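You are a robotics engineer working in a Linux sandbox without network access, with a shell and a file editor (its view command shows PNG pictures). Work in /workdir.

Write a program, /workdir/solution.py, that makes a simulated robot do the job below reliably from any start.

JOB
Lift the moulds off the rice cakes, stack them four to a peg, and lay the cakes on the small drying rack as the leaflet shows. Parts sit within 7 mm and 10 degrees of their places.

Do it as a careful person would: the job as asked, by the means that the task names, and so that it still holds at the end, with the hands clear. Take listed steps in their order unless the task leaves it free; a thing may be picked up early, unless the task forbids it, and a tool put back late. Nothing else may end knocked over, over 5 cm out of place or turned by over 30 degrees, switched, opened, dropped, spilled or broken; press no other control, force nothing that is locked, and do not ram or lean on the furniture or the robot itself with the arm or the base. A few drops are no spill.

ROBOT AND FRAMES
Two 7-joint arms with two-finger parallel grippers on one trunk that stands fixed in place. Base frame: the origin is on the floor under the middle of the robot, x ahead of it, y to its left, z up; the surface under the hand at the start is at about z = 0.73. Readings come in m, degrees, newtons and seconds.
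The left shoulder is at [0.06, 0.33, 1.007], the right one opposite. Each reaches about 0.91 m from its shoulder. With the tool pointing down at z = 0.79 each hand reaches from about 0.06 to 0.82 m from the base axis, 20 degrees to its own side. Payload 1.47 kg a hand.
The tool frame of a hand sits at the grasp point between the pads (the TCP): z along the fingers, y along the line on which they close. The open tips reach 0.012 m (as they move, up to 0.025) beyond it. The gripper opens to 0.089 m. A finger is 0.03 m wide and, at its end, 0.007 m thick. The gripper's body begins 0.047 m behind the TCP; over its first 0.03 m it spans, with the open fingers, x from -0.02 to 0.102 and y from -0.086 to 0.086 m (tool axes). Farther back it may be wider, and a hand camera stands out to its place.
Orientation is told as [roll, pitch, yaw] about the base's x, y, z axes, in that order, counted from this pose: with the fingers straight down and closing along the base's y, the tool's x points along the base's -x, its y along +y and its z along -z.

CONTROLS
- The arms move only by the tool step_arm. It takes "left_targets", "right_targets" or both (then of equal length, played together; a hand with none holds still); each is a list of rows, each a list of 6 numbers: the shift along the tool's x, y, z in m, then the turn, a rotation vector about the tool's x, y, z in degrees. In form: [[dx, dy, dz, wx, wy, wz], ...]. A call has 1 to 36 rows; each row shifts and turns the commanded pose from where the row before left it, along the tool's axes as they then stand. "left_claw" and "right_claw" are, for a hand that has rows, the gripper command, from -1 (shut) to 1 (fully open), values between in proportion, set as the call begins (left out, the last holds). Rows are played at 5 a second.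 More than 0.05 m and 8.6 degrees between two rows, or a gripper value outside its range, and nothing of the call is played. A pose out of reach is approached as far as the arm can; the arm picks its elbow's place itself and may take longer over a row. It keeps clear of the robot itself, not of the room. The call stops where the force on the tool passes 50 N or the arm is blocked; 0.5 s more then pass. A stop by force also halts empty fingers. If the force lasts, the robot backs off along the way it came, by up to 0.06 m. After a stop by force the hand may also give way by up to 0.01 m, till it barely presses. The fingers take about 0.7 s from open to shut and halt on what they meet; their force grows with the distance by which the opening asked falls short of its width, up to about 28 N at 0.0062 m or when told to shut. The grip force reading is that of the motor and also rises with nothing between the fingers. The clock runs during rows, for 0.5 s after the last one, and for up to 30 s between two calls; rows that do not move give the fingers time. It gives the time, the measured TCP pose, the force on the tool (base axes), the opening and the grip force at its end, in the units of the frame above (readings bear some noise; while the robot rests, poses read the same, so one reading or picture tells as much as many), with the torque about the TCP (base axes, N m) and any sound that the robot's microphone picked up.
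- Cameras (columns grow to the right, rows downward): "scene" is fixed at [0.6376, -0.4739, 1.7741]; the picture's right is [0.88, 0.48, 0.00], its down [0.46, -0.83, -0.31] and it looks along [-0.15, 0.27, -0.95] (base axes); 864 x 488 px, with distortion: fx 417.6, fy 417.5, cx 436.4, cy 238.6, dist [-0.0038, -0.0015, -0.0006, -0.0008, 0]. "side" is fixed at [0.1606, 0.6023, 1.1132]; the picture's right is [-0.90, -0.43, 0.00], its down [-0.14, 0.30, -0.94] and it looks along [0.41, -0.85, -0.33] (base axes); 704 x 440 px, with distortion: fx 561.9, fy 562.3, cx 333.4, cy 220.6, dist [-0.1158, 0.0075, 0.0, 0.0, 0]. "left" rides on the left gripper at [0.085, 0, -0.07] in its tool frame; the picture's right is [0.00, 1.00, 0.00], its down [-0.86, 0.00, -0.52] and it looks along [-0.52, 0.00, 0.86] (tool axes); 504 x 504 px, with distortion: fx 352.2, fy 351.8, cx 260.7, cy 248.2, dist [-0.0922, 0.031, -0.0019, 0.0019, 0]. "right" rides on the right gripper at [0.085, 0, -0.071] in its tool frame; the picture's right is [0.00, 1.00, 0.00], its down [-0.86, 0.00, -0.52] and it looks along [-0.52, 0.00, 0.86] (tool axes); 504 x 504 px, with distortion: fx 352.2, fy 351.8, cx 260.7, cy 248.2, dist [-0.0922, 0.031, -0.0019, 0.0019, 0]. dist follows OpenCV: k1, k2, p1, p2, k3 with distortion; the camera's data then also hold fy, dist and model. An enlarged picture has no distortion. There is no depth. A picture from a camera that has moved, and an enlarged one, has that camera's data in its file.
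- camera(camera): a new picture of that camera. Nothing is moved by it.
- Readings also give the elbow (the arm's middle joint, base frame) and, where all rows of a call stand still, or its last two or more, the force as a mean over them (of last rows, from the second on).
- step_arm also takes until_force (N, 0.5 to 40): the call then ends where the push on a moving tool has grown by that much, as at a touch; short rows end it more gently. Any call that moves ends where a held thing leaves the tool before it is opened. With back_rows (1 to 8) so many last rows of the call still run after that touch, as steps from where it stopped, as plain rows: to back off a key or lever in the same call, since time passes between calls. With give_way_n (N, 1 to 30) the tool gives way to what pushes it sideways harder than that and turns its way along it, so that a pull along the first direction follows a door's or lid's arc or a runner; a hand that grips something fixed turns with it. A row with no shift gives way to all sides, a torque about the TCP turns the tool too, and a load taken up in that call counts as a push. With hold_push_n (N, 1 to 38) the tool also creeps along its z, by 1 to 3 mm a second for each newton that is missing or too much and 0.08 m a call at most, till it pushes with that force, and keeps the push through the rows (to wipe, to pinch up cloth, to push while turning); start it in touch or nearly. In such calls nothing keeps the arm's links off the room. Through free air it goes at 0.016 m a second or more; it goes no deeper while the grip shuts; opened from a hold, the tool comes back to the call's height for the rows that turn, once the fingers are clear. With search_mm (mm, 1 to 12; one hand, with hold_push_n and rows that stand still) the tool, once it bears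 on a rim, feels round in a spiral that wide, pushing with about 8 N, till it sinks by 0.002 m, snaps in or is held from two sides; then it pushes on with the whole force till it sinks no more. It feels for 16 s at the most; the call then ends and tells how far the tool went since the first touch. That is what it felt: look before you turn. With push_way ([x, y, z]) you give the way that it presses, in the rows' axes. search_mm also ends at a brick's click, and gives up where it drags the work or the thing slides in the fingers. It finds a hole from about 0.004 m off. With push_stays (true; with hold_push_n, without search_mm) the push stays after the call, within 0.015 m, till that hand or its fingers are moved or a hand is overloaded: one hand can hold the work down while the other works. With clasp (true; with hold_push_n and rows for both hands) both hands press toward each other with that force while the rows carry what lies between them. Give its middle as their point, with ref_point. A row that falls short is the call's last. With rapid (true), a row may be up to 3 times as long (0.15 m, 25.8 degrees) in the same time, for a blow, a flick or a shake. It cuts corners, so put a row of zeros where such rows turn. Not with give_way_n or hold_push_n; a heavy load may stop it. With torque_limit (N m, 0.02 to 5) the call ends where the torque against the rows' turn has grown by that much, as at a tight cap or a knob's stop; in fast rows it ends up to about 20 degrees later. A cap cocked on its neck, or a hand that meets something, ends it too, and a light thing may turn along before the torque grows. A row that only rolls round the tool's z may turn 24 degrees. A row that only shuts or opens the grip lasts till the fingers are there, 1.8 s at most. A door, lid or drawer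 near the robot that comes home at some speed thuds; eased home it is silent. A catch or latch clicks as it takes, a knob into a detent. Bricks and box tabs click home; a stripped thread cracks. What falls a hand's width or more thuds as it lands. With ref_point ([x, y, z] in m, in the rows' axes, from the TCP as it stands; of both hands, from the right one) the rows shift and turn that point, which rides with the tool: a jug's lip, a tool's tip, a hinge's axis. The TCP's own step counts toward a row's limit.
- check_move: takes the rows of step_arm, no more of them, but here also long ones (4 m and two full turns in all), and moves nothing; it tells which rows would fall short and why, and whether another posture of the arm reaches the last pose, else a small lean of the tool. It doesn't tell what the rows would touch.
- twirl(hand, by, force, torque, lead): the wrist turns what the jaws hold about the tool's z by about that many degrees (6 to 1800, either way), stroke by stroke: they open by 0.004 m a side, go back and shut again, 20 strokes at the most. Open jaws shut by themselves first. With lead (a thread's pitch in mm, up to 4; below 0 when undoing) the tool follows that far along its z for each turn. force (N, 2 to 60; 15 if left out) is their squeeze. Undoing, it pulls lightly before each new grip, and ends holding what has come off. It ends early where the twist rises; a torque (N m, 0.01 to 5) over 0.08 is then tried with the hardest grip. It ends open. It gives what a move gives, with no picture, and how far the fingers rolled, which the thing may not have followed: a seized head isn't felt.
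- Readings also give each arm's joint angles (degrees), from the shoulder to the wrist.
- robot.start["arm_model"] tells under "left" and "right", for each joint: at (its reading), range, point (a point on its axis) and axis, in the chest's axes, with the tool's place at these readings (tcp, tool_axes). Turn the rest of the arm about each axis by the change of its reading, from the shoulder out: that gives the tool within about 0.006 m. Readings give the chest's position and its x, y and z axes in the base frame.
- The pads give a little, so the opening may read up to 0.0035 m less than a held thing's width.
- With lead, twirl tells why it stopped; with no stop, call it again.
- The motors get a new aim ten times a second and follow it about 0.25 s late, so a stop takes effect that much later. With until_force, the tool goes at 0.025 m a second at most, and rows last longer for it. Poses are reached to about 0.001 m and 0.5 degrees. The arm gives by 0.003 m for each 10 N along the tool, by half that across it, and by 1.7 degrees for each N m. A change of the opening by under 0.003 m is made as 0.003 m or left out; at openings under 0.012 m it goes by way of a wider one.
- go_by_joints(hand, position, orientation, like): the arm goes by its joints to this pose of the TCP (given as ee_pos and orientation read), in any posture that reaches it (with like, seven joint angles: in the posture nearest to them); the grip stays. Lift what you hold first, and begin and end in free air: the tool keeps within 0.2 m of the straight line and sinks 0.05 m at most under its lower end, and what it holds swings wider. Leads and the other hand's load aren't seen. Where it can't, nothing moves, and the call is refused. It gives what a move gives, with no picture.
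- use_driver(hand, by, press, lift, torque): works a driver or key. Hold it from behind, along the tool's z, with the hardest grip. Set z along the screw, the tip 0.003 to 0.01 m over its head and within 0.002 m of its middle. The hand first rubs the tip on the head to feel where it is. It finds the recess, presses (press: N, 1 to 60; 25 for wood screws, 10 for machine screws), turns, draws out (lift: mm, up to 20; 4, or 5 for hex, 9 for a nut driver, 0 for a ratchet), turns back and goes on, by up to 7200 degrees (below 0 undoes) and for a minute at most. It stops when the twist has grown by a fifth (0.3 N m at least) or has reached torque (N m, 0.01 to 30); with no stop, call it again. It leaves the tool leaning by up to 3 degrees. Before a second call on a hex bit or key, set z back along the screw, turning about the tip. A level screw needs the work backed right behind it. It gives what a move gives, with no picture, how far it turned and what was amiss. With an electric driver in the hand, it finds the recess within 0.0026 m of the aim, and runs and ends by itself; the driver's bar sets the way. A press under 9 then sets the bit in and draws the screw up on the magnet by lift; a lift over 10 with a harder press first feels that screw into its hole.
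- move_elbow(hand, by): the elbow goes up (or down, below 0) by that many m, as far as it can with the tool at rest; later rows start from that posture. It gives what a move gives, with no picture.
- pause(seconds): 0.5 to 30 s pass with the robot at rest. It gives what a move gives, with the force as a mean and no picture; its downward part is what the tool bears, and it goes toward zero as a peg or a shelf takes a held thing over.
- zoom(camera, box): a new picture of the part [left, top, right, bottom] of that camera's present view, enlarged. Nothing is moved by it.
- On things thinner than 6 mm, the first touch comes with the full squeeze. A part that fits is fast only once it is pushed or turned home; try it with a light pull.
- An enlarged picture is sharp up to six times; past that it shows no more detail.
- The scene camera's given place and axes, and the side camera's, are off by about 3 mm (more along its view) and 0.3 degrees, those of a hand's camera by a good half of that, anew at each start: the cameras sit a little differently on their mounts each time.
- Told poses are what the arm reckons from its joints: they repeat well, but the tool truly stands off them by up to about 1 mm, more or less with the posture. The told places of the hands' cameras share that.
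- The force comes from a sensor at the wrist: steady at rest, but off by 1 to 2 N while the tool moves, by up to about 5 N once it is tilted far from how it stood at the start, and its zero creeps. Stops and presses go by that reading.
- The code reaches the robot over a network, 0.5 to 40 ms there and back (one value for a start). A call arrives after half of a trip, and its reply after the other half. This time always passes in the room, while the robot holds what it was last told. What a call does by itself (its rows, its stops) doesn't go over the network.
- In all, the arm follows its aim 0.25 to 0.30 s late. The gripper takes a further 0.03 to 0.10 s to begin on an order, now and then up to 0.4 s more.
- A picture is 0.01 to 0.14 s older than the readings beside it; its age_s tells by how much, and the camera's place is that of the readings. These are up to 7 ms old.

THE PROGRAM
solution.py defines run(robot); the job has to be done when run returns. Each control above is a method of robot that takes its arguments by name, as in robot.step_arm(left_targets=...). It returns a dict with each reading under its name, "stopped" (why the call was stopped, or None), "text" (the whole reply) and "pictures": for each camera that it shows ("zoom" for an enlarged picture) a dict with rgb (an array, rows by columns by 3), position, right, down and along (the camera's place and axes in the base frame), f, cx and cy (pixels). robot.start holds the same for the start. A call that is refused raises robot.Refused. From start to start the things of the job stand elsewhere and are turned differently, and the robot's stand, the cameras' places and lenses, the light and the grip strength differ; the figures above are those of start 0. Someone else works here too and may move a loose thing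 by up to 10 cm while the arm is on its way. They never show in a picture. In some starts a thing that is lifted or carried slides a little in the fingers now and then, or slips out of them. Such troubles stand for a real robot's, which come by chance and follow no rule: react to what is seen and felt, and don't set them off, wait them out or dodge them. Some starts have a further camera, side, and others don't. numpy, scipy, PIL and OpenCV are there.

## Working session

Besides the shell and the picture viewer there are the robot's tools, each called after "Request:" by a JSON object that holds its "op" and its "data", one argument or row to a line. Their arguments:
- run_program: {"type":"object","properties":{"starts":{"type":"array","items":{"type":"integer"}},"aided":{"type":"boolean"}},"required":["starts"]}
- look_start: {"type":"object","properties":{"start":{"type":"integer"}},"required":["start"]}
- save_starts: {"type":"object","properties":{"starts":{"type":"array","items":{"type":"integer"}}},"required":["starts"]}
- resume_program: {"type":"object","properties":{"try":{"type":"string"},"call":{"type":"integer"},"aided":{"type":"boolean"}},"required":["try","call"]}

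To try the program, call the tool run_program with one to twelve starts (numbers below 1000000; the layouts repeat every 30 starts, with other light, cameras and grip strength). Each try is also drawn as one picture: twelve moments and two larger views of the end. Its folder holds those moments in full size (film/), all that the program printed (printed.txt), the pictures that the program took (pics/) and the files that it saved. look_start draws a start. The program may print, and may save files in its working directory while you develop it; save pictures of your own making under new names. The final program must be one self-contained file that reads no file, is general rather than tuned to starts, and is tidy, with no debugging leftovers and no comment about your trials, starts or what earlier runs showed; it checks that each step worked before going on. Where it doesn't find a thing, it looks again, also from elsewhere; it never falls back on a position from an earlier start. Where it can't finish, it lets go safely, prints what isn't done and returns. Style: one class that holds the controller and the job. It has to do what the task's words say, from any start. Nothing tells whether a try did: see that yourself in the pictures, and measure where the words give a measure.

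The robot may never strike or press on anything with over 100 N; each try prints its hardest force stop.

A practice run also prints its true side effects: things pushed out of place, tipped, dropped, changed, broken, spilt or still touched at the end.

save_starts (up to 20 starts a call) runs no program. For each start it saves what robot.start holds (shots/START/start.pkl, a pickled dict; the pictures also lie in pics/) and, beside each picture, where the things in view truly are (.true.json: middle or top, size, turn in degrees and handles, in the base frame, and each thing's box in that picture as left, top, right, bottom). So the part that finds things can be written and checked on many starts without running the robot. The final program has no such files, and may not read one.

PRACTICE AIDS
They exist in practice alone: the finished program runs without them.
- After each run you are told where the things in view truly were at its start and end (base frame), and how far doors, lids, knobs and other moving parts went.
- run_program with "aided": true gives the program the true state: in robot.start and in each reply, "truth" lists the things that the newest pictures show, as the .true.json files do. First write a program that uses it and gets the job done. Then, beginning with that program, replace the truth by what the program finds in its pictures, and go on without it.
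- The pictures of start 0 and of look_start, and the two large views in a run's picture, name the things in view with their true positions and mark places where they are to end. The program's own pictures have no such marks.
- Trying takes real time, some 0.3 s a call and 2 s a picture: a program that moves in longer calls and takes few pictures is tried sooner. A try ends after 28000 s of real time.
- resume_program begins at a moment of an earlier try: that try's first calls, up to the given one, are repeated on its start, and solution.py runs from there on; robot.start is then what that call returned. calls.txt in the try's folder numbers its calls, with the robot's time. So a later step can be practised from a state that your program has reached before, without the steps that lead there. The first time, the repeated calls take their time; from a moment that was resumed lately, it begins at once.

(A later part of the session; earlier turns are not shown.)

```bash
cd /workdir; sed -n 1,420p w/job.py
```

```text
"""Stack the ring moulds on the rack's pegs and lay the rice cakes on its mat.

Lengths are in metres and heights count from the table top. A frame is (x, y, angle in
radians) on the table. A pose is (x, y, z, yaw, tilt) of a tool, with angles in degrees.
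"""

from itertools import combinations, product
from types import SimpleNamespace as Record

import cv2
import numpy as np
from scipy.optimize import least_squares, linear_sum_assignment, linprog
from scipy.spatial.transform import Rotation


class RiceCakeJob:
    """Finds the parts by camera and moves them one at a time, in the leaflet's order."""

    TABLE = 0.73
    WORK_MIDDLE, WORK_HALF = np.array([0.55, -0.17]), np.array([0.35, 0.65])
    TRAY_HALF, TRAY_CORNER, TRAY_FLOOR, TRAY_RIM = np.array([0.154, 0.111]), 0.035, 0.003, 0.028

    # The rack's frame has its origin in the middle and its y axis toward the pegs.
    RACK_HALF, RACK_TOP = np.array([0.155, 0.150]), 0.018
    MAT_MIDDLE, MAT_HALF, MAT_TOP = np.array([0.0, -0.034]), np.array([0.143, 0.104]), 0.014
    PEGS, PEG_TOP, PEG_TOP_RADIUS = np.array([[-0.070, 0.110], [0.070, 0.110]]), 0.092, 0.0197

    # The leaflet: moulds in pairs, then the cakes row by row, beginning at the pegs.
    MOULDS_PER_PEG = 4
    ROWS = {"black": 0.0345, "pink": -0.0345, "white": -0.104}
    COLUMNS = (-0.1045, -0.035, 0.035, 0.1045)
    KINDS = ("mould", *ROWS)

    # How far off its slot a cake may seem after it has been laid there once, twice and more often.
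    TOLERANCES = (0.0035, 0.0045, 0.0055)

    # Jaw openings: wide to approach, tight as asked, held as reached, loose to let go.
    MOULD = Record(radius=0.0295, height=0.015, wide=0.071, tight=0.054, held=0.0585, loose=0.066,
                   tip_gap=0.0025, guard=6.0, tilt_cost=4.0, bands=(0.0255, 0.0305, 0.037))
    CAKE = Record(radius=0.025, height=0.018, wide=0.064, tight=0.043, held=0.043, loose=0.056,
                  tip_gap=0.0008, guard=3.0, tilt_cost=25.0, bands=(0.012, 0.025, 0.035))
    MOULD_WALL = 0.003

    FULL_OPENING, PALM, CAMERA = 0.089, 0.047, np.array([0.085, 0.0, -0.070])
    CARRY_HEIGHT, CLOSE_LOOK, BLOB_HEIGHT = 0.130, 0.026, 0.020
    YAWS = np.arange(30.0, 331.0, 7.5)
    TILTS = np.array([0.0, 4.0, 8.0, 12.0, 16.0, -4.0, -8.0, -12.0, -16.0])
    SHALLOWER_GRIPS = (0.0, 0.004, 0.008)
    MAX_ROUNDS, MAX_TRANSFERS, MAX_CLEARINGS, MAX_FAILED_PICKS = 4, 60, 8, 5

    # Which parts show in which tint, and the contrast (lower quartile, mean) their outlines need there.
    TINTED = {("dyed", "black"), ("dyed", "pink"), ("white", "pink"), ("white", "white"), ("mould", "mould")}
    CONTRASTS = {"dyed": (-1.0, 0.4), "white": (0.27, 0.4), "mould": (0.27, 0.6)}
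    TABLE_CAST = (0.18, -0.12)
    FIT_ERROR = np.array([0.003, 0.003, 0.003, 2.5])
    MOUNT_SPREAD = np.array([0.0018, 0.0018, 0.0032, 0.003, 0.003, 0.003])

    CIRCLE = np.array([(np.cos(a), np.sin(a)) for a in np.radians(np.arange(0, 360, 6))])
    SCATTER = np.random.default_rng(0).normal(size=(1000, 5))

    def __init__(self, robot):
        self.robot, self.reading = robot, robot.start
        self.arms = [self.new_arm(name) for name in ("left", "right")]
        self.active = self.held = self.rack = self.weave = self.wall = None
        self.trays, self.borders, self.parts, self.casts = [], [], [], {}
        self.failed_picks, self.transfers, self.clearings = [], 0, dict.fromkeys(self.KINDS, 0)
        self.working, self.written_off = False, {}
        self.stacks = [0] * len(self.PEGS)
        self.slots = [Record(kind="mould", local=local, peg=peg, level=level,
                             base=self.RACK_TOP + level * self.MOULD.height)
                      for level in range(self.MOULDS_PER_PEG) for peg, local in enumerate(self.PEGS)]
        self.slots += [Record(kind=kind, local=np.array([x, y]), base=self.MAT_TOP, tries=0)
                       for kind, y in self.ROWS.items() for x in self.COLUMNS]

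    # ------------------------------------------------------------------ geometry

    @staticmethod
    def to_local(frame, points):
        cos, sin = np.cos(frame[2]), np.sin(frame[2])
        return (points[..., :2] - frame[:2]) @ np.array([[cos, -sin], [sin, cos]])

    @staticmethod
    def to_base(frame, points):
        cos, sin = np.cos(frame[2]), np.sin(frame[2])
        return points @ np.array([[cos, sin], [-sin, cos]]) + frame[:2]

    @staticmethod
    def outside(points, half, corner=0.0):
        """Signed distance from a centred rectangle with rounded corners."""
        beyond = np.abs(points) - half + corner
        return np.linalg.norm(np.maximum(beyond, 0), axis=-1) + np.minimum(beyond.max(-1), 0) - corner

    @staticmethod
    def apart(first, second):
        return np.linalg.norm(first[..., :2] - second[..., :2], axis=-1)

    @staticmethod
    def grid(half, step):
        counts = np.round(np.asarray(half) / step).astype(int)
        return np.dstack(np.meshgrid(*(np.arange(-n, n + 1) * step for n in counts)))

    @staticmethod
    def ramp(values, zero, one):
        return np.clip((values - zero) / (one - zero), 0, 1)

    def at_height(self, places, height):
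        return np.concatenate([places, np.zeros_like(places[..., :1]) + self.TABLE + height], -1)

    def shape(self, kind):
        return self.MOULD if kind == "mould" else self.CAKE

    def on_rack(self, place):
        return self.outside(self.to_local(self.rack, place), self.RACK_HALF) < 0

    def in_tray(self, tray, place):
        return self.outside(self.to_local(tray, place), self.TRAY_HALF) < 0

    def middle(self, spot, shape):
        return self.at_height(spot.place, spot.base + shape.height / 2)

    def support(self, places, cakes=()):
        """Height of the surface at places, counting the given cakes."""
        on_mat = self.outside(self.to_local(self.rack, places) - self.MAT_MIDDLE, self.MAT_HALF) < 0
        heights = [self.on_rack(places) * np.where(on_mat, self.MAT_TOP, self.RACK_TOP)]
        for tray in self.trays:
            inward = -self.outside(self.to_local(tray, places), self.TRAY_HALF, self.TRAY_CORNER)
            heights.append(np.interp(inward, (0, 0.009, 0.028), (self.TRAY_RIM, self.TRAY_RIM, self.TRAY_FLOOR), 0))
        heights += [(self.apart(places, cake.place) < self.CAKE.radius) * (cake.base + self.CAKE.height)
                    for cake in cakes]
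        return np.max(heights, 0)

    def rest(self, place, cakes):
        """Height and slope of the lowest plane on which a cake can lie at a place."""
        spokes = np.vstack([radius * self.CIRCLE[::5] for radius in (0.006, 0.013, 0.020)])
        plane = linprog((1, 0, 0), -np.c_[np.ones(len(spokes)), spokes], -self.support(place + spokes, cakes),
                        bounds=(None, None)).x
        return round(plane[0], 5), plane[1:]

    @staticmethod
    def sloped_axes(slopes):
        return Rotation.from_rotvec(slopes @ [[0, -1, 0], [1, 0, 0]]).as_matrix().swapaxes(-1, -2)

    # ------------------------------------------------------------------ arm control

    def new_arm(self, name):
        model = self.reading["arm_model"][name]
        joints = np.array(model["point"])
        hand = np.array(model["tcp"]) - joints[4]
        length = hand @ np.array(model["tool_axes"])[:, 2]
        arm = Record(name=name, shoulder=joints[0] + self.reading["chest position"],
                     stretch=np.linalg.norm(joints[3] - joints[0]) + np.linalg.norm(joints[4] - joints[3]),
                     hand_length=length, wrist_offset=np.sqrt(hand @ hand - length ** 2), mount=np.zeros(6),
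                     fit_errors=[])
        place, _ = self.measured(arm)
        # The yaw is kept unwrapped, so that a turn never runs into the last joint's stop.
        yaw = self.bearing(arm, place) + 180 + model["axis"][6][2] * model["at"][6]
        arm.pose = np.r_[place, yaw, 0.0]
        self.resync(arm)
        return arm

    def read(self, arm, what):
        return self.reading[f"{arm.name}_{what}"]

    def measured(self, arm):
        turn = Rotation.from_euler("xyz", self.read(arm, "orientation"), degrees=True)
        return np.array(self.read(arm, "ee_pos")), turn.as_matrix() * [-1, 1, -1]

    def resync(self, arm):
        place, arm.axes = self.measured(arm)
        _, tilt, yaw = self.read(arm, "orientation")
        arm.pose = np.r_[place, yaw + 360 * round((arm.pose[3] - yaw) / 360), tilt]

    @staticmethod
    def bearing(arm, place):
        way = place[..., :2] - arm.shoulder[:2]
        return np.degrees(np.arctan2(way[..., 1], way[..., 0]))

    @staticmethod
    def tool_axes(yaw, tilt):
        angles = np.stack(np.broadcast_arrays(tilt, yaw), -1)
        turn = Rotation.from_euler("yz", angles.reshape(-1, 2), degrees=True)
        return turn.as_matrix().reshape(angles.shape[:-1] + (3, 3)) * [-1, 1, -1]

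    def tool_poses(self, point, offset, yaw, tilt):
        """Poses that bring the given offset in the tool's frame to a point."""
        places = point - (self.tool_axes(yaw, tilt) @ offset[..., None])[..., 0]
        return np.stack(np.broadcast_arrays(*np.moveaxis(places, -1, 0), yaw, tilt), -1)

    def raised(self, poses, by=None):
        """The poses moved up by a distance, or else to the carrying height."""
        poses = np.array(poses)
        poses[..., 2] = np.maximum(poses[..., 2], self.TABLE + self.CARRY_HEIGHT) if by is None else poses[..., 2] + by
        return poses

    def move(self, arm, *goals, opening=None, guard=None, step=0.04):
        """Go straight from goal to goal; tell whether the last one was reached."""
        poses, start = [], arm.pose
        for goal in goals:
            way = goal - start
            rows = max(np.linalg.norm(way[:3]) / step, np.hypot(*way[3:]) / 8)
            shares = np.r_[0.4, np.ones(int(rows + 0.2)), 0.4]
            poses += list(start + np.outer(np.cumsum(shares) / shares.sum(), way))
            start = goal
        poses.append(start)
        options = {"until_force": guard} if guard else {}
        if opening:
            options[f"{arm.name}_claw"] = 2 * opening / self.FULL_OPENING - 1
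        for first in range(0, len(poses), 36):
            rows = []
            for pose in poses[first:first + 36]:
                axes = self.tool_axes(*pose[3:])
                turn = Rotation.from_matrix(arm.axes.T @ axes).as_rotvec(degrees=True)
                rows.append(np.r_[(pose[:3] - arm.pose[:3]) @ arm.axes, turn].round(7).tolist())
                arm.pose, arm.axes = pose, axes
            self.reading = self.robot.step_arm(**{f"{arm.name}_targets": rows}, **options)
            place, axes = self.measured(arm)
            twist = np.degrees(Rotation.from_matrix(axes.T @ arm.axes).magnitude())
            if self.reading["stopped"] or np.linalg.norm(place - arm.pose[:3]) > 0.005 or twist > 2:
                self.resync(arm)
                return False
        return True

    def set_jaws(self, arm, opening):
        self.move(arm, arm.pose, opening=opening)
        self.reading = self.robot.pause(seconds=0.5)

    def rise(self, arm):
        """Leave straight upward, slowly at first."""
        if arm.pose[2] < self.TABLE + self.CLOSE_LOOK + 0.02:
            if not self.move(arm, self.raised(arm.pose, self.CLOSE_LOOK), step=0.008):
                return False
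        return arm.pose[2] > self.TABLE + self.CARRY_HEIGHT - 0.005 or self.move(arm, self.raised(arm.pose))

    def raise_elbow(self, arm):
        try:
            self.reading = self.robot.move_elbow(hand=arm.name, by=0.4)
        except self.robot.Refused:
            return
        self.resync(arm)

    def travel(self, arm, goal, opening=None):
        """Go to a pose above everything on the table, with the other arm out of the way."""
        if self.active not in (None, arm.name):
            self.park(next(other for other in self.arms if other is not arm))
        self.active = arm.name
        for _ in range(3):
            if self.rise(arm):
                if abs(self.read(arm, "joint angles")[2]) > 35 and not self.held:
                    self.raise_elbow(arm)
                if self.move(arm, *self.detour(arm.pose, goal), goal, opening=opening):
                    return True
            if self.held and self.reading["stopped"]:
                return False
            self.raise_elbow(arm)
        return False

    def detour(self, start, goal):
        """A waypoint nearer the robot, if the straight way would pass close to the leaflet."""
        path = np.linspace(start, goal, 15)
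        room = self.headroom(path)
        if room.min() > min(room[0], room[-1], 0.01) - 0.003:
            return []
        return [path[room.argmin()] + [room.min() - 0.04, 0, 0, 0, 0]]

    def park(self, arm):
        left, right = self.trays
        place = np.array([0.45, left[1] + 0.35] if arm.name == "left" else [min(right[0] - 0.1, 0.42), right[1]])
        yaw = self.bearing(arm, place)
        self.active = None
        self.travel(arm, np.r_[self.at_height(place, 0.28), np.clip(arm.pose[3], yaw + 50, yaw + 310), 0])
        self.active = None

    # ------------------------------------------------------------------ room for the hand

    @staticmethod
    def tip(opening):
        """How far the fingertips reach beyond the tool's origin."""
        return 0.0255 - 2.97 * (opening - 0.0227) ** 2

    def finger_points(self, opening):
        half, tip = opening / 2, self.tip(opening)
        pad = [(x, half + y, tip - z) for x in np.linspace(-0.015, 0.015, 5)
               for y in (0, 0.007) for z in (0, 0.012, 0.025, 0.04)]
        back = [(x, half + 0.0135, tip - z) for x in (-0.009, 0, 0.009) for z in (0.008, 0.02, 0.035)]
        return np.array(pad + back)

    def hand_points(self, opening):
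        link = [(x, opening / 2 + 0.02 + 0.028 * share, self.tip(opening) - 0.045 - 0.033 * share)
                for x in (-0.012, 0.012) for share in np.linspace(0, 1, 4)]
        palm = [(x, y, -self.PALM) for x in (-0.02, 0.005, 0.03) for y in (0, 0.018, 0.036, 0.052)]
        camera = [(x, 0.016, z) for x, z in ((0.07, -0.078), (0.09, -0.065), (0.11, -0.09), (-0.055, -0.08))]
        wrist = [(x, y, -0.25) for x, y in ((-0.06, 0), (0, 0.06), (0.06, 0))]
        side = np.vstack([self.finger_points(opening), link, palm, camera, wrist])
        return np.vstack([side, side * [1, -1, 1]])

    def carried(self, poses, points):
        return poses[..., None, :3] + points @ self.tool_axes(poses[..., 3], poses[..., 4]).swapaxes(-1, -2)

    def clearance(self, poses, opening, spot):
        """Least gap from the hand to the trays, the rack and the parts around a spot."""
        points = self.carried(poses, self.hand_points(opening))
        height = points[..., 2] - self.TABLE
        local = self.to_local(self.rack, points)
        frame = np.maximum(self.outside(local, self.RACK_HALF), -self.outside(local - self.MAT_MIDDLE, self.MAT_HALF))
        gaps = [np.maximum(height - self.RACK_TOP, frame)] if spot.base < self.RACK_TOP else []
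        wall = 0.009 + 0.019 * self.ramp(height, self.TRAY_RIM, self.TRAY_FLOOR)
        for tray in self.trays:
            edge = self.outside(self.to_local(tray, points), self.TRAY_HALF, self.TRAY_CORNER)
            gaps.append(np.maximum(height - self.TRAY_RIM, np.maximum(edge, -edge - wall)))
        posts = [(peg, self.MOULD.radius, self.PEG_TOP) for peg in self.to_base(self.rack, self.PEGS)]
        posts += [(part.place, part.shape.radius, part.base + part.shape.height + 0.02 * np.linalg.norm(part.slope))
                  for part in self.parts]
        for middle, radius, top in posts:
            if 0.012 < self.apart(middle, spot.place) < 0.17:
                gaps.append(np.maximum(height - top, self.apart(points, middle) - radius))
        return np.min(gaps, axis=(0, -1))

    def headroom(self, poses):
        """Least gap from the hand to the wall and to the leaflet, which leans behind the work."""
        points = self.carried(poses, self.hand_points(self.MOULD.wide))
        lean = 0.45 * (points[..., 2] - self.TABLE)
        aside, behind = [], []
        for frame, half in self.borders:
            ahead = np.array([np.cos(frame[2]), -np.sin(frame[2])])
            axis = np.argmax(np.abs(ahead))
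            local = self.to_local(frame, points)
            aside.append(np.abs(local[..., 1 - axis]) - half[1 - axis])
            behind.append(half[axis] + lean - local[..., axis] * np.sign(ahead[axis]))
        leaflet = np.take_along_axis(np.array(behind), np.argmin(aside, 0)[None], 0)[0]
        return np.minimum(leaflet, points[..., 1] - self.wall).min(-1)

    def strain(self, arm, poses):
        """Cost of poses near the edges of the room or the ends of the arm's range.

        A wrist close to the shoulder would swing the elbow back into the furniture.
        """
        high = self.raised(poses)
        down = self.tool_axes(high[..., 3], high[..., 4])[..., 2]
        wrist = high[..., :3] - arm.hand_length * down - arm.shoulder
        along = (wrist * down).sum(-1)
        across = np.linalg.norm(wrist - along[..., None] * down, axis=-1) - arm.wrist_offset
        slack = arm.stretch - np.hypot(along, across)
        turn = np.abs(poses[..., 3] - self.bearing(arm, poses) - 180)
        cost = (5 * self.ramp(slack, 0.04, 0.005) ** 2 + 3 * self.ramp(turn, 120, 150) ** 2
                + 5 * self.ramp(np.linalg.norm(wrist[..., :2], axis=-1), 0.3, 0.15) ** 2
                + 5 * np.maximum(1 - self.headroom(poses) / 0.02, 0) ** 2)
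        return np.where((slack > 0.005) & (wrist[..., 0] > 0.18), cost, np.inf)

    # ------------------------------------------------------------------ planning

    def grip_offsets(self, shape, shallower=0.0):
        """A part's middle in the tool's frame, by tilt, with the fingertips just above its support."""
        lean, tip = np.radians(self.TILTS), self.tip(shape.held)
        below = shallower + shape.tip_gap + tip * np.cos(lean) + 0.015 * np.abs(np.sin(lean)) - shape.height / 2
        way = np.stack([-(tip - 0.006) * np.sin(lean), 0 * lean, -below], -1)
        return (way[:, None] @ self.tool_axes(0, self.TILTS))[:, 0]

    def stances(self, arm, spot, shape, opening, tilts, offsets):
        """Poses that hold a part at a spot, by tilt and yaw, with their costs."""
        middle = self.middle(spot, shape)
        poses = self.tool_poses(middle, offsets[:, None], self.bearing(arm, middle) + self.YAWS, tilts[:, None])
        cost = self.strain(arm, poses) + (shape.tilt_cost * (tilts / 16) ** 2)[:, None]
        if np.isfinite(cost).any():
            room = self.clearance(poses, opening, spot)
            cost += np.where(room > 0, 20 * self.ramp(room, 0.006, 0) ** 2, np.inf)
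        return poses, cost

    def spot(self, slot):
        return Record(place=self.to_base(self.rack, slot.local), base=slot.base)

    def occupant(self, slot):
        tolerance = np.interp(slot.tries, (1, 2, 3), self.TOLERANCES)
        return next((part for part in self.parts
                     if part.kind == slot.kind and self.apart(part.place, self.spot(slot).place) < tolerance), None)

    def open_slots(self, kind):
        return [slot for slot in self.slots if slot.kind == kind
                and (slot.level >= self.stacks[slot.peg] if kind == "mould" else not self.occupant(slot))]

    def loose_parts(self, kind):
        placed = [self.occupant(slot) for slot in self.slots if slot.kind == kind != "mould"]
        return [part for part in self.parts if part.kind == kind and not any(part is other for other in placed)]

    def missing(self, kind):
        return max(len(self.open_slots(kind)) - len(self.loose_parts(kind)), 0)

    def sought(self, kind):
        """Whether a part of a kind has gone missing, and so may have fallen anywhere."""
        return self.working and not self.held and self.missing(kind) > self.written_off.get(kind, 0)

    def in_the_way(self, place, shape, ignored=None):
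        return [part for part in self.parts if part is not ignored
                and self.apart(part.place, place) < part.shape.radius + shape.radius]

    def blocked(self, spot, shape, ignored=None):
        return spot.base <= self.RACK_TOP and self.in_the_way(spot.place, shape, ignored)

    def covered(self, part):
        """Whether another part lies on this one."""
        return any(other.askew and other.base > part.base + 0.003
                   for other in self.in_the_way(part.place, part.shape, part))

    def failures(self, part):
        return [pose for pose in self.failed_picks if self.apart(pose, part.place) < 0.02]

    def pick_stances(self, arm, part, offsets):
        """Stances that take a part across its slope, preferring those near the arm's pose that have not failed."""
        poses, cost = self.stances(arm, part, part.shape, part.shape.wide, self.TILTS, offsets)
        cost += 400 * (self.tool_axes(poses[0, :, 3], 0)[:, :2, 1] @ part.slope) ** 2
        for pose in self.failures(part):
            cost += 8 * (np.abs((poses[..., 3] - pose[3] + 90) % 180 - 90) < 20)
        moulds = [other for other in self.in_the_way(part.place, part.shape) if other.kind == "mould"]
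        in_mould = moulds and part.kind != "mould" and not part.askew
        if len(self.failures(part)) >= self.MAX_FAILED_PICKS or in_mould or self.covered(part):
            cost += np.inf
        return poses, cost + np.abs(poses[..., 3] - arm.pose[3]) / 120 + (arm.name != self.active)

    def route(self, arm, part, picks, slot, puts):
        """The cheapest pair of stances with the same tilt."""
        (pick_poses, pick_cost), (put_poses, put_cost) = picks, puts
```

```bash
cd /workdir; sed -n 420,820p w/job.py
```

```text
        (pick_poses, pick_cost), (put_poses, put_cost) = picks, puts
        cost = pick_cost[:, :, None] + put_cost[:, None]
        cost += np.abs(pick_poses[:, :, None, 3] - put_poses[:, None, :, 3]) / 60
        if slot and (part.askew or self.blocked(self.spot(slot), part.shape, part)):
            cost += np.inf
        best = np.unravel_index(cost.argmin(), cost.shape)
        pose = pick_poses[best[:2]]
        offset = (self.middle(part, part.shape) - pose[:3]) @ self.tool_axes(*pose[3:])
        return Record(arm=arm, part=part, slot=slot, pose=pose, offset=offset, cost=cost[best])

    def plan(self, kind):
        """Pair the loose parts of a kind with its open slots; return the transfer to do first."""
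        shape, parts, slots = self.shape(kind), self.loose_parts(kind), self.open_slots(kind)
        offsets = self.grip_offsets(shape)
        routes = np.empty((len(self.arms), len(parts), len(slots)), object)
        for arm, table in zip(self.arms, routes):
            puts = [self.stances(arm, self.spot(slot), shape, shape.loose, self.TILTS, offsets) for slot in slots]
            for part, row in zip(parts, table):
                picks = self.pick_stances(arm, part, offsets)
                row[:] = [self.route(arm, part, picks, slot, put) for slot, put in zip(slots, puts)]
        cost = np.minimum(np.vectorize(lambda route: route.cost)(routes), 1000)
        pairs = [routes[cost[:, i, j].argmin(), i, j] for i, j in zip(*linear_sum_assignment(cost.min(0)))]
        return min((route for route in pairs if np.isfinite(route.cost)), default=None,
                   key=lambda route: (route.slot.base, not self.on_rack(route.part.place), route.cost))

    def plan_clearing(self, kind):
        """A transfer to a free spot, for a part that lies askew, is in the way or cannot go straight to its slot."""
        wanted = self.loose_parts(kind) + [self.spot(slot) for slot in self.open_slots(kind)]
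        routes = []
        for part in (part for other in self.KINDS for part in self.loose_parts(other)):
            gap = min(self.apart(part.place, spot.place) for spot in wanted if spot is not part)
            if gap < 0.07 or part.kind == kind:
                for arm, shallower in product(self.arms, self.SHALLOWER_GRIPS):
                    picks = self.pick_stances(arm, part, self.grip_offsets(part.shape, shallower))
                    routes.append(self.route(arm, part, picks, None, picks))
                    routes[-1].cost += 2000 * shallower + (0 if part.askew else 1000 * min(gap, 0.07))
        return min((route for route in routes if np.isfinite(route.cost)), default=None, key=lambda route: route.cost)

    # ------------------------------------------------------------------ pictures

    def view(self, camera, picture):
        """A picture as brightness and two colour differences that are zero on the table."""
        red, green, blue = cv2.split(np.log(self.blur(picture["rgb"].astype(np.float32), 0.6) + 8))
        warm, purple = self.casts.get(camera, self.TABLE_CAST)
        colours = np.dstack([(red + green + blue) / 3, red - blue - warm, red + blue - 2 * green - purple])
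        light, warm, purple = cv2.split(colours)
        return Record(camera=camera, position=np.array(picture["position"]),
                      axes=np.array([picture[way] for way in ("right", "down", "along")]),
                      focal=np.array([picture["f"], picture.get("fy", picture["f"])]),
                      centre=np.array([picture["cx"], picture["cy"]]), lens=picture.get("dist", np.zeros(5)),
                      colours=colours, light=light, warm=warm, purple=purple, free=np.ones_like(light))

    def look(self, arm):
        """A view from a hand's camera, without the pixels that show the hand."""
        reply = self.robot.camera(camera=arm.name)
        self.reading = {**self.reading, **reply}
        view = self.view(arm.name, reply["pictures"][arm.name])
        view.tcp, view.tool = self.measured(arm)
        self.remount(view, arm.mount)
        half = self.read(arm, "grip_width") / 2
        link = [(x, y, z) for x in (-0.017, 0.017)
                for y, z in ((half, -0.012), (half + 0.025, -0.012), (0.09, -self.PALM), (0.02, -self.PALM))]
        for points in (self.finger_points(2 * half), np.array(link)):
            for side in (-1, 1):
                self.hide(view, view.tcp + points * [1, side, 1] @ view.tool.T)
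        view.free[-28:] = 0
        return view

    @staticmethod
    def remount(view, mount):
        """Correct a view by a shift and a turn of its camera, given in the camera's axes."""
        view.position = view.position + mount[:3] @ view.axes
        view.axes = Rotation.from_rotvec(mount[3:] @ view.axes).apply(view.axes)

    @staticmethod
    def sight_ways(view, point):
        """The ways in which a point moves along x and y, and upward along its line of sight."""
        ray = point - view.position
        return np.vstack([np.eye(3)[:2], ray / ray[2]])

    def rims_in(self, view):
        """The moulds on a tray's floor: their places, how high they seem by their size, and how both
        would change with the camera's shift and turn."""
        for guess in self.blobs(view, self.tints(view)["mould"], self.MOULD.bands):
            middle = self.at_height(guess, self.TRAY_FLOOR + self.MOULD.height / 2)
            ray, ways = middle - view.position, self.sight_ways(view, middle)
            shift, fit = self.fit_edges(
                lambda tries, gap: self.mould_edges(view, middle + tries @ ways, np.eye(3), gap),
                np.zeros(3), (0.002, 0.002, 0.007))
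            if fit > 1.8:
                motion = np.linalg.solve(ways.T, np.vstack([view.axes, np.cross(view.axes, ray)]).T)
                yield Record(place=guess + shift[:2], height=shift[2], drift=motion[:2], rise=motion[2])

    def calibrate(self, views):
        """The camera's shift and turn that make its views agree on the moulds' places and size."""
        rims = [rim for view in views for rim in self.rims_in(view)]
        pairs = [pair for pair in combinations(rims, 2) if self.apart(pair[0].place, pair[1].place) < 0.02]

        def misses(mount):
            return np.hstack([0.5 * mount / self.MOUNT_SPREAD,
                              *(400 * (rim.height + rim.rise @ mount) for rim in rims),
                              *(1000 * (a.place - b.place + (a.drift - b.drift) @ mount) for a, b in pairs)])

        return least_squares(misses, np.zeros(6), loss="soft_l1").x

    def look_over(self, place, height, tilt=24.0, aside=0.0, turn=0.0, only=None):
        """Look with a hand's camera from a height over a place, or from so far aside of it."""
        choices = []
        for arm in [self.held.arm] if self.held else [only] if only else self.arms:
            yaws = self.bearing(arm, place) + self.YAWS
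            inward = (arm.shoulder[:2] - place) / self.apart(arm.shoulder, place)
            for short in (0.0, 0.04, 0.08, -0.04, -0.08):
                eyes = place + aside * self.tool_axes(yaws, 0)[:, :2, 0] + short * inward
                poses = self.tool_poses(self.at_height(eyes, height), self.CAMERA, yaws, tilt)
                cost = self.strain(arm, poses) + np.abs(np.abs(yaws - arm.pose[3]) - turn) / 60
                cost += 150 * abs(short) + 2 * (arm.name != self.active)
                choices.append((cost.min(), arm, poses[cost.argmin()]))
        cost, arm, pose = min(choices, key=lambda choice: choice[0])
        if cost > 40:
            return None
        self.travel(arm, pose, None if self.held else self.FULL_OPENING)
        view = self.look(arm)
        self.hide_held(view)
        return view

    @staticmethod
    def project(view, points):
        seen = (points - view.position) @ view.axes.T
        flat = np.clip(seen[..., :2] / np.maximum(seen[..., 2:], 1e-3), -1.3, 1.3)
        spread = (flat ** 2).sum(-1, keepdims=True)
        k1, k2, p1, p2 = view.lens[:4]
        skew = np.array([p2, p1])
        bent = flat * (1 + k1 * spread + k2 * spread ** 2 + 2 * (flat @ skew)[..., None]) + skew * spread
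        return view.centre + view.focal * bent

    def sample(self, view, image, points):
        pixels = self.project(view, points).astype(np.float32)
        values = cv2.remap(image, pixels.reshape(-1, *pixels.shape[-2:]), None, cv2.INTER_LINEAR)
        return values.reshape(pixels.shape[:-1] + image.shape[2:])

    def hide(self, view, points, border=7):
        hull = cv2.convexHull(self.project(view, points).astype(np.int32))
        cv2.fillConvexPoly(view.free, hull, 0)
        cv2.polylines(view.free, [hull], True, 0, border)

    def hide_post(self, view, place, radius, low, high):
        self.hide(view, np.vstack([self.at_height(place + radius * self.CIRCLE, height) for height in (low, high)]))

    def hide_held(self, view):
        """Leave out the carried part, but not what shows through a mould."""
        if not self.held:
            return
        middle, shape = view.tcp + view.tool @ self.held.offset, self.held.shape
        axes = view.tool @ self.tool_axes(0, self.held.tilt).T
        spokes, up = self.CIRCLE @ axes[:, :2].T, axes[:, 2] * shape.height / 2
        hollow = self.held.kind == "mould"
        radii = (shape.radius - self.MOULD_WALL, shape.radius) if hollow else (0, shape.radius + 0.005)
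        for pair in zip(spokes, np.roll(spokes, 1, 0)):
            corners = [middle + radius * spoke + end for radius in radii for spoke in pair for end in (up, -up)]
            self.hide(view, np.array(corners), 3)

    @staticmethod
    def blur(image, sigma):
        return cv2.GaussianBlur(image, (0, 0), sigma)

    def best_fit(self, score, guess, spread, rounds=5):
        """Maximise a score by ever narrower samples around the best values so far."""
        guess, spread = np.array(guess, float), np.array(spread, float)
        for _ in range(rounds):
            tries = guess + spread * self.SCATTER[:30 * len(guess) ** 2, :len(guess)]
            best = tries[np.argsort(score(tries))[-10:]]
            guess, spread = best.mean(0), best.std(0) + 0.25 * spread
        return guess

    def edge_strength(self, view, points, across):
        """How clearly the picture shows edges, on average, along a line of points."""
        step = self.sample(view, view.colours, points + across) - self.sample(view, view.colours, points - across)
        seen = self.sample(view, view.free, points + across) * self.sample(view, view.free, points - across)
        return (np.tanh(np.linalg.norm(step, axis=-1) / 0.3) * seen).mean(-1)

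    def fit_edges(self, strength, guess, spread):
        """Fit values to edges, first roughly, then sharply; return them with the edges' strength."""
        rough = self.best_fit(lambda tries: strength(tries, 0.001), guess, spread)
        sharp = self.best_fit(lambda tries: strength(tries, 0.0005), rough, np.divide(spread, 4), 3)
        return sharp, strength(sharp[None], 0.0005)[0]

    def match(self, image, pattern, frame, turns, step):
        """Find a centred pattern in a plan centred on a frame; return its frame and correlation."""
        size = np.array(pattern.shape[::-1])
        best = None
        for turn in turns:
            turned = cv2.warpAffine(pattern, cv2.getRotationMatrix2D((size - 1) / 2, -turn, 1), size)
            _, peak, _, corner = cv2.minMaxLoc(cv2.matchTemplate(image, turned, cv2.TM_CCORR))
            if best is None or peak > best[0]:
                best = peak, np.array(corner), turn, turned
        peak, corner, turn, turned = best
        under = image[corner[1]:corner[1] + size[1], corner[0]:corner[0] + size[0]]
        energy = (under[turned != 0] ** 2).sum() * (turned[under != 0] ** 2).sum()
        shift = (corner + (size - image.shape[::-1]) / 2) * step
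        return np.r_[self.to_base(frame, shift), frame[2] + np.radians(turn)], peak / np.sqrt(energy + 1e-6)

    # ------------------------------------------------------------------ trays and rack

    def locate(self, view, tint, model, height, frame, reach, turns, step):
        """Find the frame at which the edges of a model fit those of a tint."""
        pattern = model(self.grid((0.23, 0.23), step)).astype(np.float32)
        pattern -= self.blur(pattern, 0.008 / step)
        points = self.at_height(self.to_base(frame, self.grid(reach + np.full(2, 0.23), step)), height)
        seen = self.sample(view, view.free, points)
        plan = self.sample(view, tint, points)
        plan = (plan - self.blur(plan * seen, 0.008 / step) / (self.blur(seen, 0.008 / step) + 1e-3)) * seen
        return self.match(plan, np.where(np.abs(pattern) > 0.01, pattern, 0), frame, turns, step)

    def locate_tray(self, view, place, reach, step):
        def model(cells):
            return self.outside(cells, self.TRAY_HALF, self.TRAY_CORNER) < 0

        turquoise = self.ramp(view.purple + view.warm, -0.3, -0.8)
        tray, fit = self.locate(view, turquoise, model, self.TRAY_RIM, np.r_[place, 0], reach,
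                                np.arange(-90, 90, 1.5), step)
        return tray if fit > 0.3 else None

    def locate_rack(self, view, place, reach):
        def model(cells):
            mat = self.outside(cells - self.MAT_MIDDLE, self.MAT_HALF) < 0
            return (self.outside(cells, self.RACK_HALF) < 0) - 0.4 * mat

        wood = self.ramp(view.warm, 0.0, 0.45)
        rack, _ = self.locate(view, wood, model, self.RACK_TOP, np.r_[place, 0], reach, np.arange(0, 360, 2), 0.004)
        return self.locate(view, wood, model, self.RACK_TOP, rack, 0.008, np.arange(-2, 2.1, 0.25), 0.001)

    def refine_rack(self, view):
        """Fit the rack's frame finely to its four outer edges."""
        normals = np.repeat([(1, 0), (-1, 0), (0, 1), (0, -1)], 40, 0)
        edges = self.RACK_HALF * (normals + np.tile(np.linspace(-0.95, 0.95, 40), 4)[:, None] * normals[:, ::-1])
        across = np.pad(self.to_base(self.rack, normals) - self.rack[:2], ((0, 0), (0, 1)))

        def strength(frames):
            points = self.at_height(np.array([self.to_base(frame, edges) for frame in frames]), self.RACK_TOP)
            return self.edge_strength(view, points, 0.0012 * across)

        self.set_rack(self.best_fit(strength, self.rack, (0.001, 0.001, 0.005)))

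    def locate_peg(self, view, guess):
        """Where the top of a peg shows through the mould that is held over it."""
        def strength(places, gap):
            rims = self.at_height(places[:, None] + self.PEG_TOP_RADIUS * self.CIRCLE, self.PEG_TOP)
            return self.edge_strength(view, rims, gap * np.pad(self.CIRCLE, ((0, 0), (0, 1))))

        place, fit = self.fit_edges(strength, guess, (0.003, 0.003))
        return place if fit > 0.18 and self.apart(place, guess) < 0.008 else guess

    def balance_colours(self, view, tray):
        """Take the table around a tray as this camera's neutral colour."""
        cells = self.grid(self.TRAY_HALF + 0.04, 0.004)
        band = np.abs(self.outside(cells, self.TRAY_HALF, self.TRAY_CORNER) - 0.025) < 0.01
        points = self.at_height(self.to_base(tray, cells), 0)
        band &= self.sample(view, view.free, points) > 0.99
        shifts = [float(np.median(self.sample(view, image, points)[band])) for image in (view.warm, view.purple)]
        view.warm, view.purple = view.warm - shifts[0], view.purple - shifts[1]
        self.casts[view.camera] = np.add(self.casts.get(view.camera, self.TABLE_CAST), shifts).tolist()

    def find_layout(self, view):
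        """Roughly find both trays and the rack in a fixed camera's view."""
        trays = []
        for _ in range(2):
            tray = self.locate_tray(view, self.WORK_MIDDLE, self.WORK_HALF, 0.005)
            if tray is None:
                return False
            self.balance_colours(view, tray)
            self.hide_post(view, tray[:2], 0.14, 0, self.TRAY_RIM)
            trays.append(tray)
        self.trays = sorted(trays, key=lambda tray: -tray[1])
        self.rack, fit = self.locate_rack(view, np.mean(trays, 0)[:2], 0.2)
        self.borders = [(self.rack, self.RACK_HALF)] + [(tray, self.TRAY_HALF) for tray in self.trays]
        self.wall = self.trays[1][1] - self.TRAY_HALF[1] - 0.04
        return fit > 0.15

    def set_rack(self, rack):
        for part in self.parts:
            if self.on_rack(part.place):
                part.place = self.to_base(rack, self.to_local(self.rack, part.place))
        self.rack = rack

    def mat_frame(self):
        return np.r_[self.to_base(self.rack, self.MAT_MIDDLE), self.rack[2]]

    def weave_in(self, view, margin):
        """A plan of the mat's weave with even contrast; zero where no mat shows."""
        cells = self.grid(self.MAT_HALF + margin, 0.001)
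        points = self.at_height(self.to_base(self.mat_frame(), cells), self.MAT_TOP)
        light, warm, purple, free = (self.sample(view, image, points)
                                     for image in (view.light, view.warm, view.purple, view.free))
        mat = (self.blur(warm, 2) > 0.15) & (np.abs(purple) < 0.15) & (free > 0.99)
        seen = cv2.morphologyEx(mat.astype(np.float32), cv2.MORPH_OPEN, np.ones((5, 5)))
        detail = (light - self.blur(light * seen, 3) / (self.blur(seen, 3) + 1e-3)) * seen
        return detail / np.sqrt(self.blur(detail ** 2, 6) / (self.blur(seen, 6) + 1e-3) + 1e-3), cells

    def track_rack(self, view):
        """Refine the rack's frame by its weave; tell whether it still stands where it stood."""
        mat, fit = self.match(self.weave_in(view, 0.12)[0], self.weave, self.mat_frame(),
                              np.arange(-2, 2.1, 0.5), 0.001)
        if fit < 0.3 or self.apart(mat, self.mat_frame()) > 0.01:
            return False
        self.set_rack(np.r_[self.to_base(mat, -self.MAT_MIDDLE), mat[2]])
        return True

    def survey_rack(self):
        """Find the rack by its outline from straight above, and the parts on and around it."""
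        turn = 0.0
        for _ in range(4):
            view = self.look_over(self.rack[:2], 0.40, turn=turn)
            if view is None:
                break
            rack, fit = self.locate_rack(view, self.rack[:2], 0.13)
            shift, turn = self.apart(rack, self.rack), 0.0 if fit > 0.35 else 120.0
            if fit > 0.35:
                self.set_rack(rack)
                if shift < 0.03:
                    self.refine_rack(view)
                    if self.weave is None:
                        weave, cells = self.weave_in(view, 0.01)
                        self.weave = weave * (self.outside(cells, self.MAT_HALF) < -0.004)
                    self.update_parts(view)
                    return True
        return False

    def rack_stayed(self):
        """Find the rack anew; tell whether it stands where it was thought to."""
        before = self.to_base(self.rack, self.PEGS)
        self.survey_rack()
        return self.apart(before, self.to_base(self.rack, self.PEGS)).max() < 0.01

    def survey_tray(self, index, arm=None):
        """Find a tray and its parts; with a given arm, from three sides to calibrate its camera."""
        for turn in (0.0, 120.0, 120.0):
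            view = self.look_over(self.trays[index][:2], 0.31, turn=turn, only=arm)
            tray = view and self.locate_tray(view, self.trays[index][:2], 0.11, 0.004)
            if tray is not None:
                break
        else:
            return False
        self.balance_colours(view, tray)
        views = [view]
        if arm:
            views += filter(None, [self.look_over(tray[:2], 0.20, 0.0, 0.07, turn, arm) for turn in (80.0, 170.0)])
            correction = self.calibrate(views)
            arm.mount += correction
            for other in views:
                self.remount(other, correction)
        for reach, step in ((0.06, 0.004), (0.012, 0.001)):
            closer = self.locate_tray(view, tray[:2], reach, step)
            tray = tray if closer is None else closer
        if self.apart(tray, self.trays[index]) > 0.015:
            self.parts = [part for part in self.parts if not self.in_tray(self.trays[index], part.place)]
        self.trays[index] = tray
        for other in views:
            self.update_parts(other)
        return True

    def survey(self, place):
        """Look afresh at the rack or tray under a place, or else at the table there."""
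        trays = [index for index, tray in enumerate(self.trays) if self.in_tray(tray, place)]
        if self.on_rack(place):
            self.survey_rack()
        elif trays:
            self.survey_tray(trays[0])
        else:
            self.scan(place)

    def scan(self, place):
        if view := self.look_over(place, 0.31):
            self.update_parts(view)

    def stack_in(self, view, peg):
        """The number of moulds on a peg, by the height of the grey band they make, seen from aside."""
        place = self.to_base(self.rack, self.PEGS[peg])
        way = view.position[:2] - place
        front = place + self.MOULD.radius * self.CIRCLE[np.argsort(self.CIRCLE @ way)[-7:]]
        step = 0.0005
        heights = np.arange(self.RACK_TOP - 0.008, self.PEG_TOP + 0.012, step)[:, None]
        points = self.at_height(front[:, None] + 0 * heights, heights)
        grey = self.ramp(np.median(self.sample(view, view.warm, points), 0), 0.38, 0.22).sum() * step
        slope = (np.linalg.norm(way) - self.MOULD.radius) / (view.position[2] - self.TABLE - 0.05)
        return max((grey - self.MOULD_WALL / slope) / self.MOULD.height, 0)

    def count_moulds(self, peg):
        """Confirm the count on a peg; if it seems to differ, settle it from more sides."""
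        counts = []
        for turn in (0.0, 90.0, 150.0):
            view = self.look_over(self.to_base(self.rack, self.PEGS[peg]), 0.205, 0.0, 0.14, turn)
            if view and (self.track_rack(view) or self.rack_stayed()):
                counts.append(self.stack_in(view, peg))
                self.update_parts(view)
                if abs(counts[-1] - self.stacks[peg]) < 0.4:
                    return
        if counts:
            self.stacks[peg] = round(np.median(counts))

    # ------------------------------------------------------------------ parts
```

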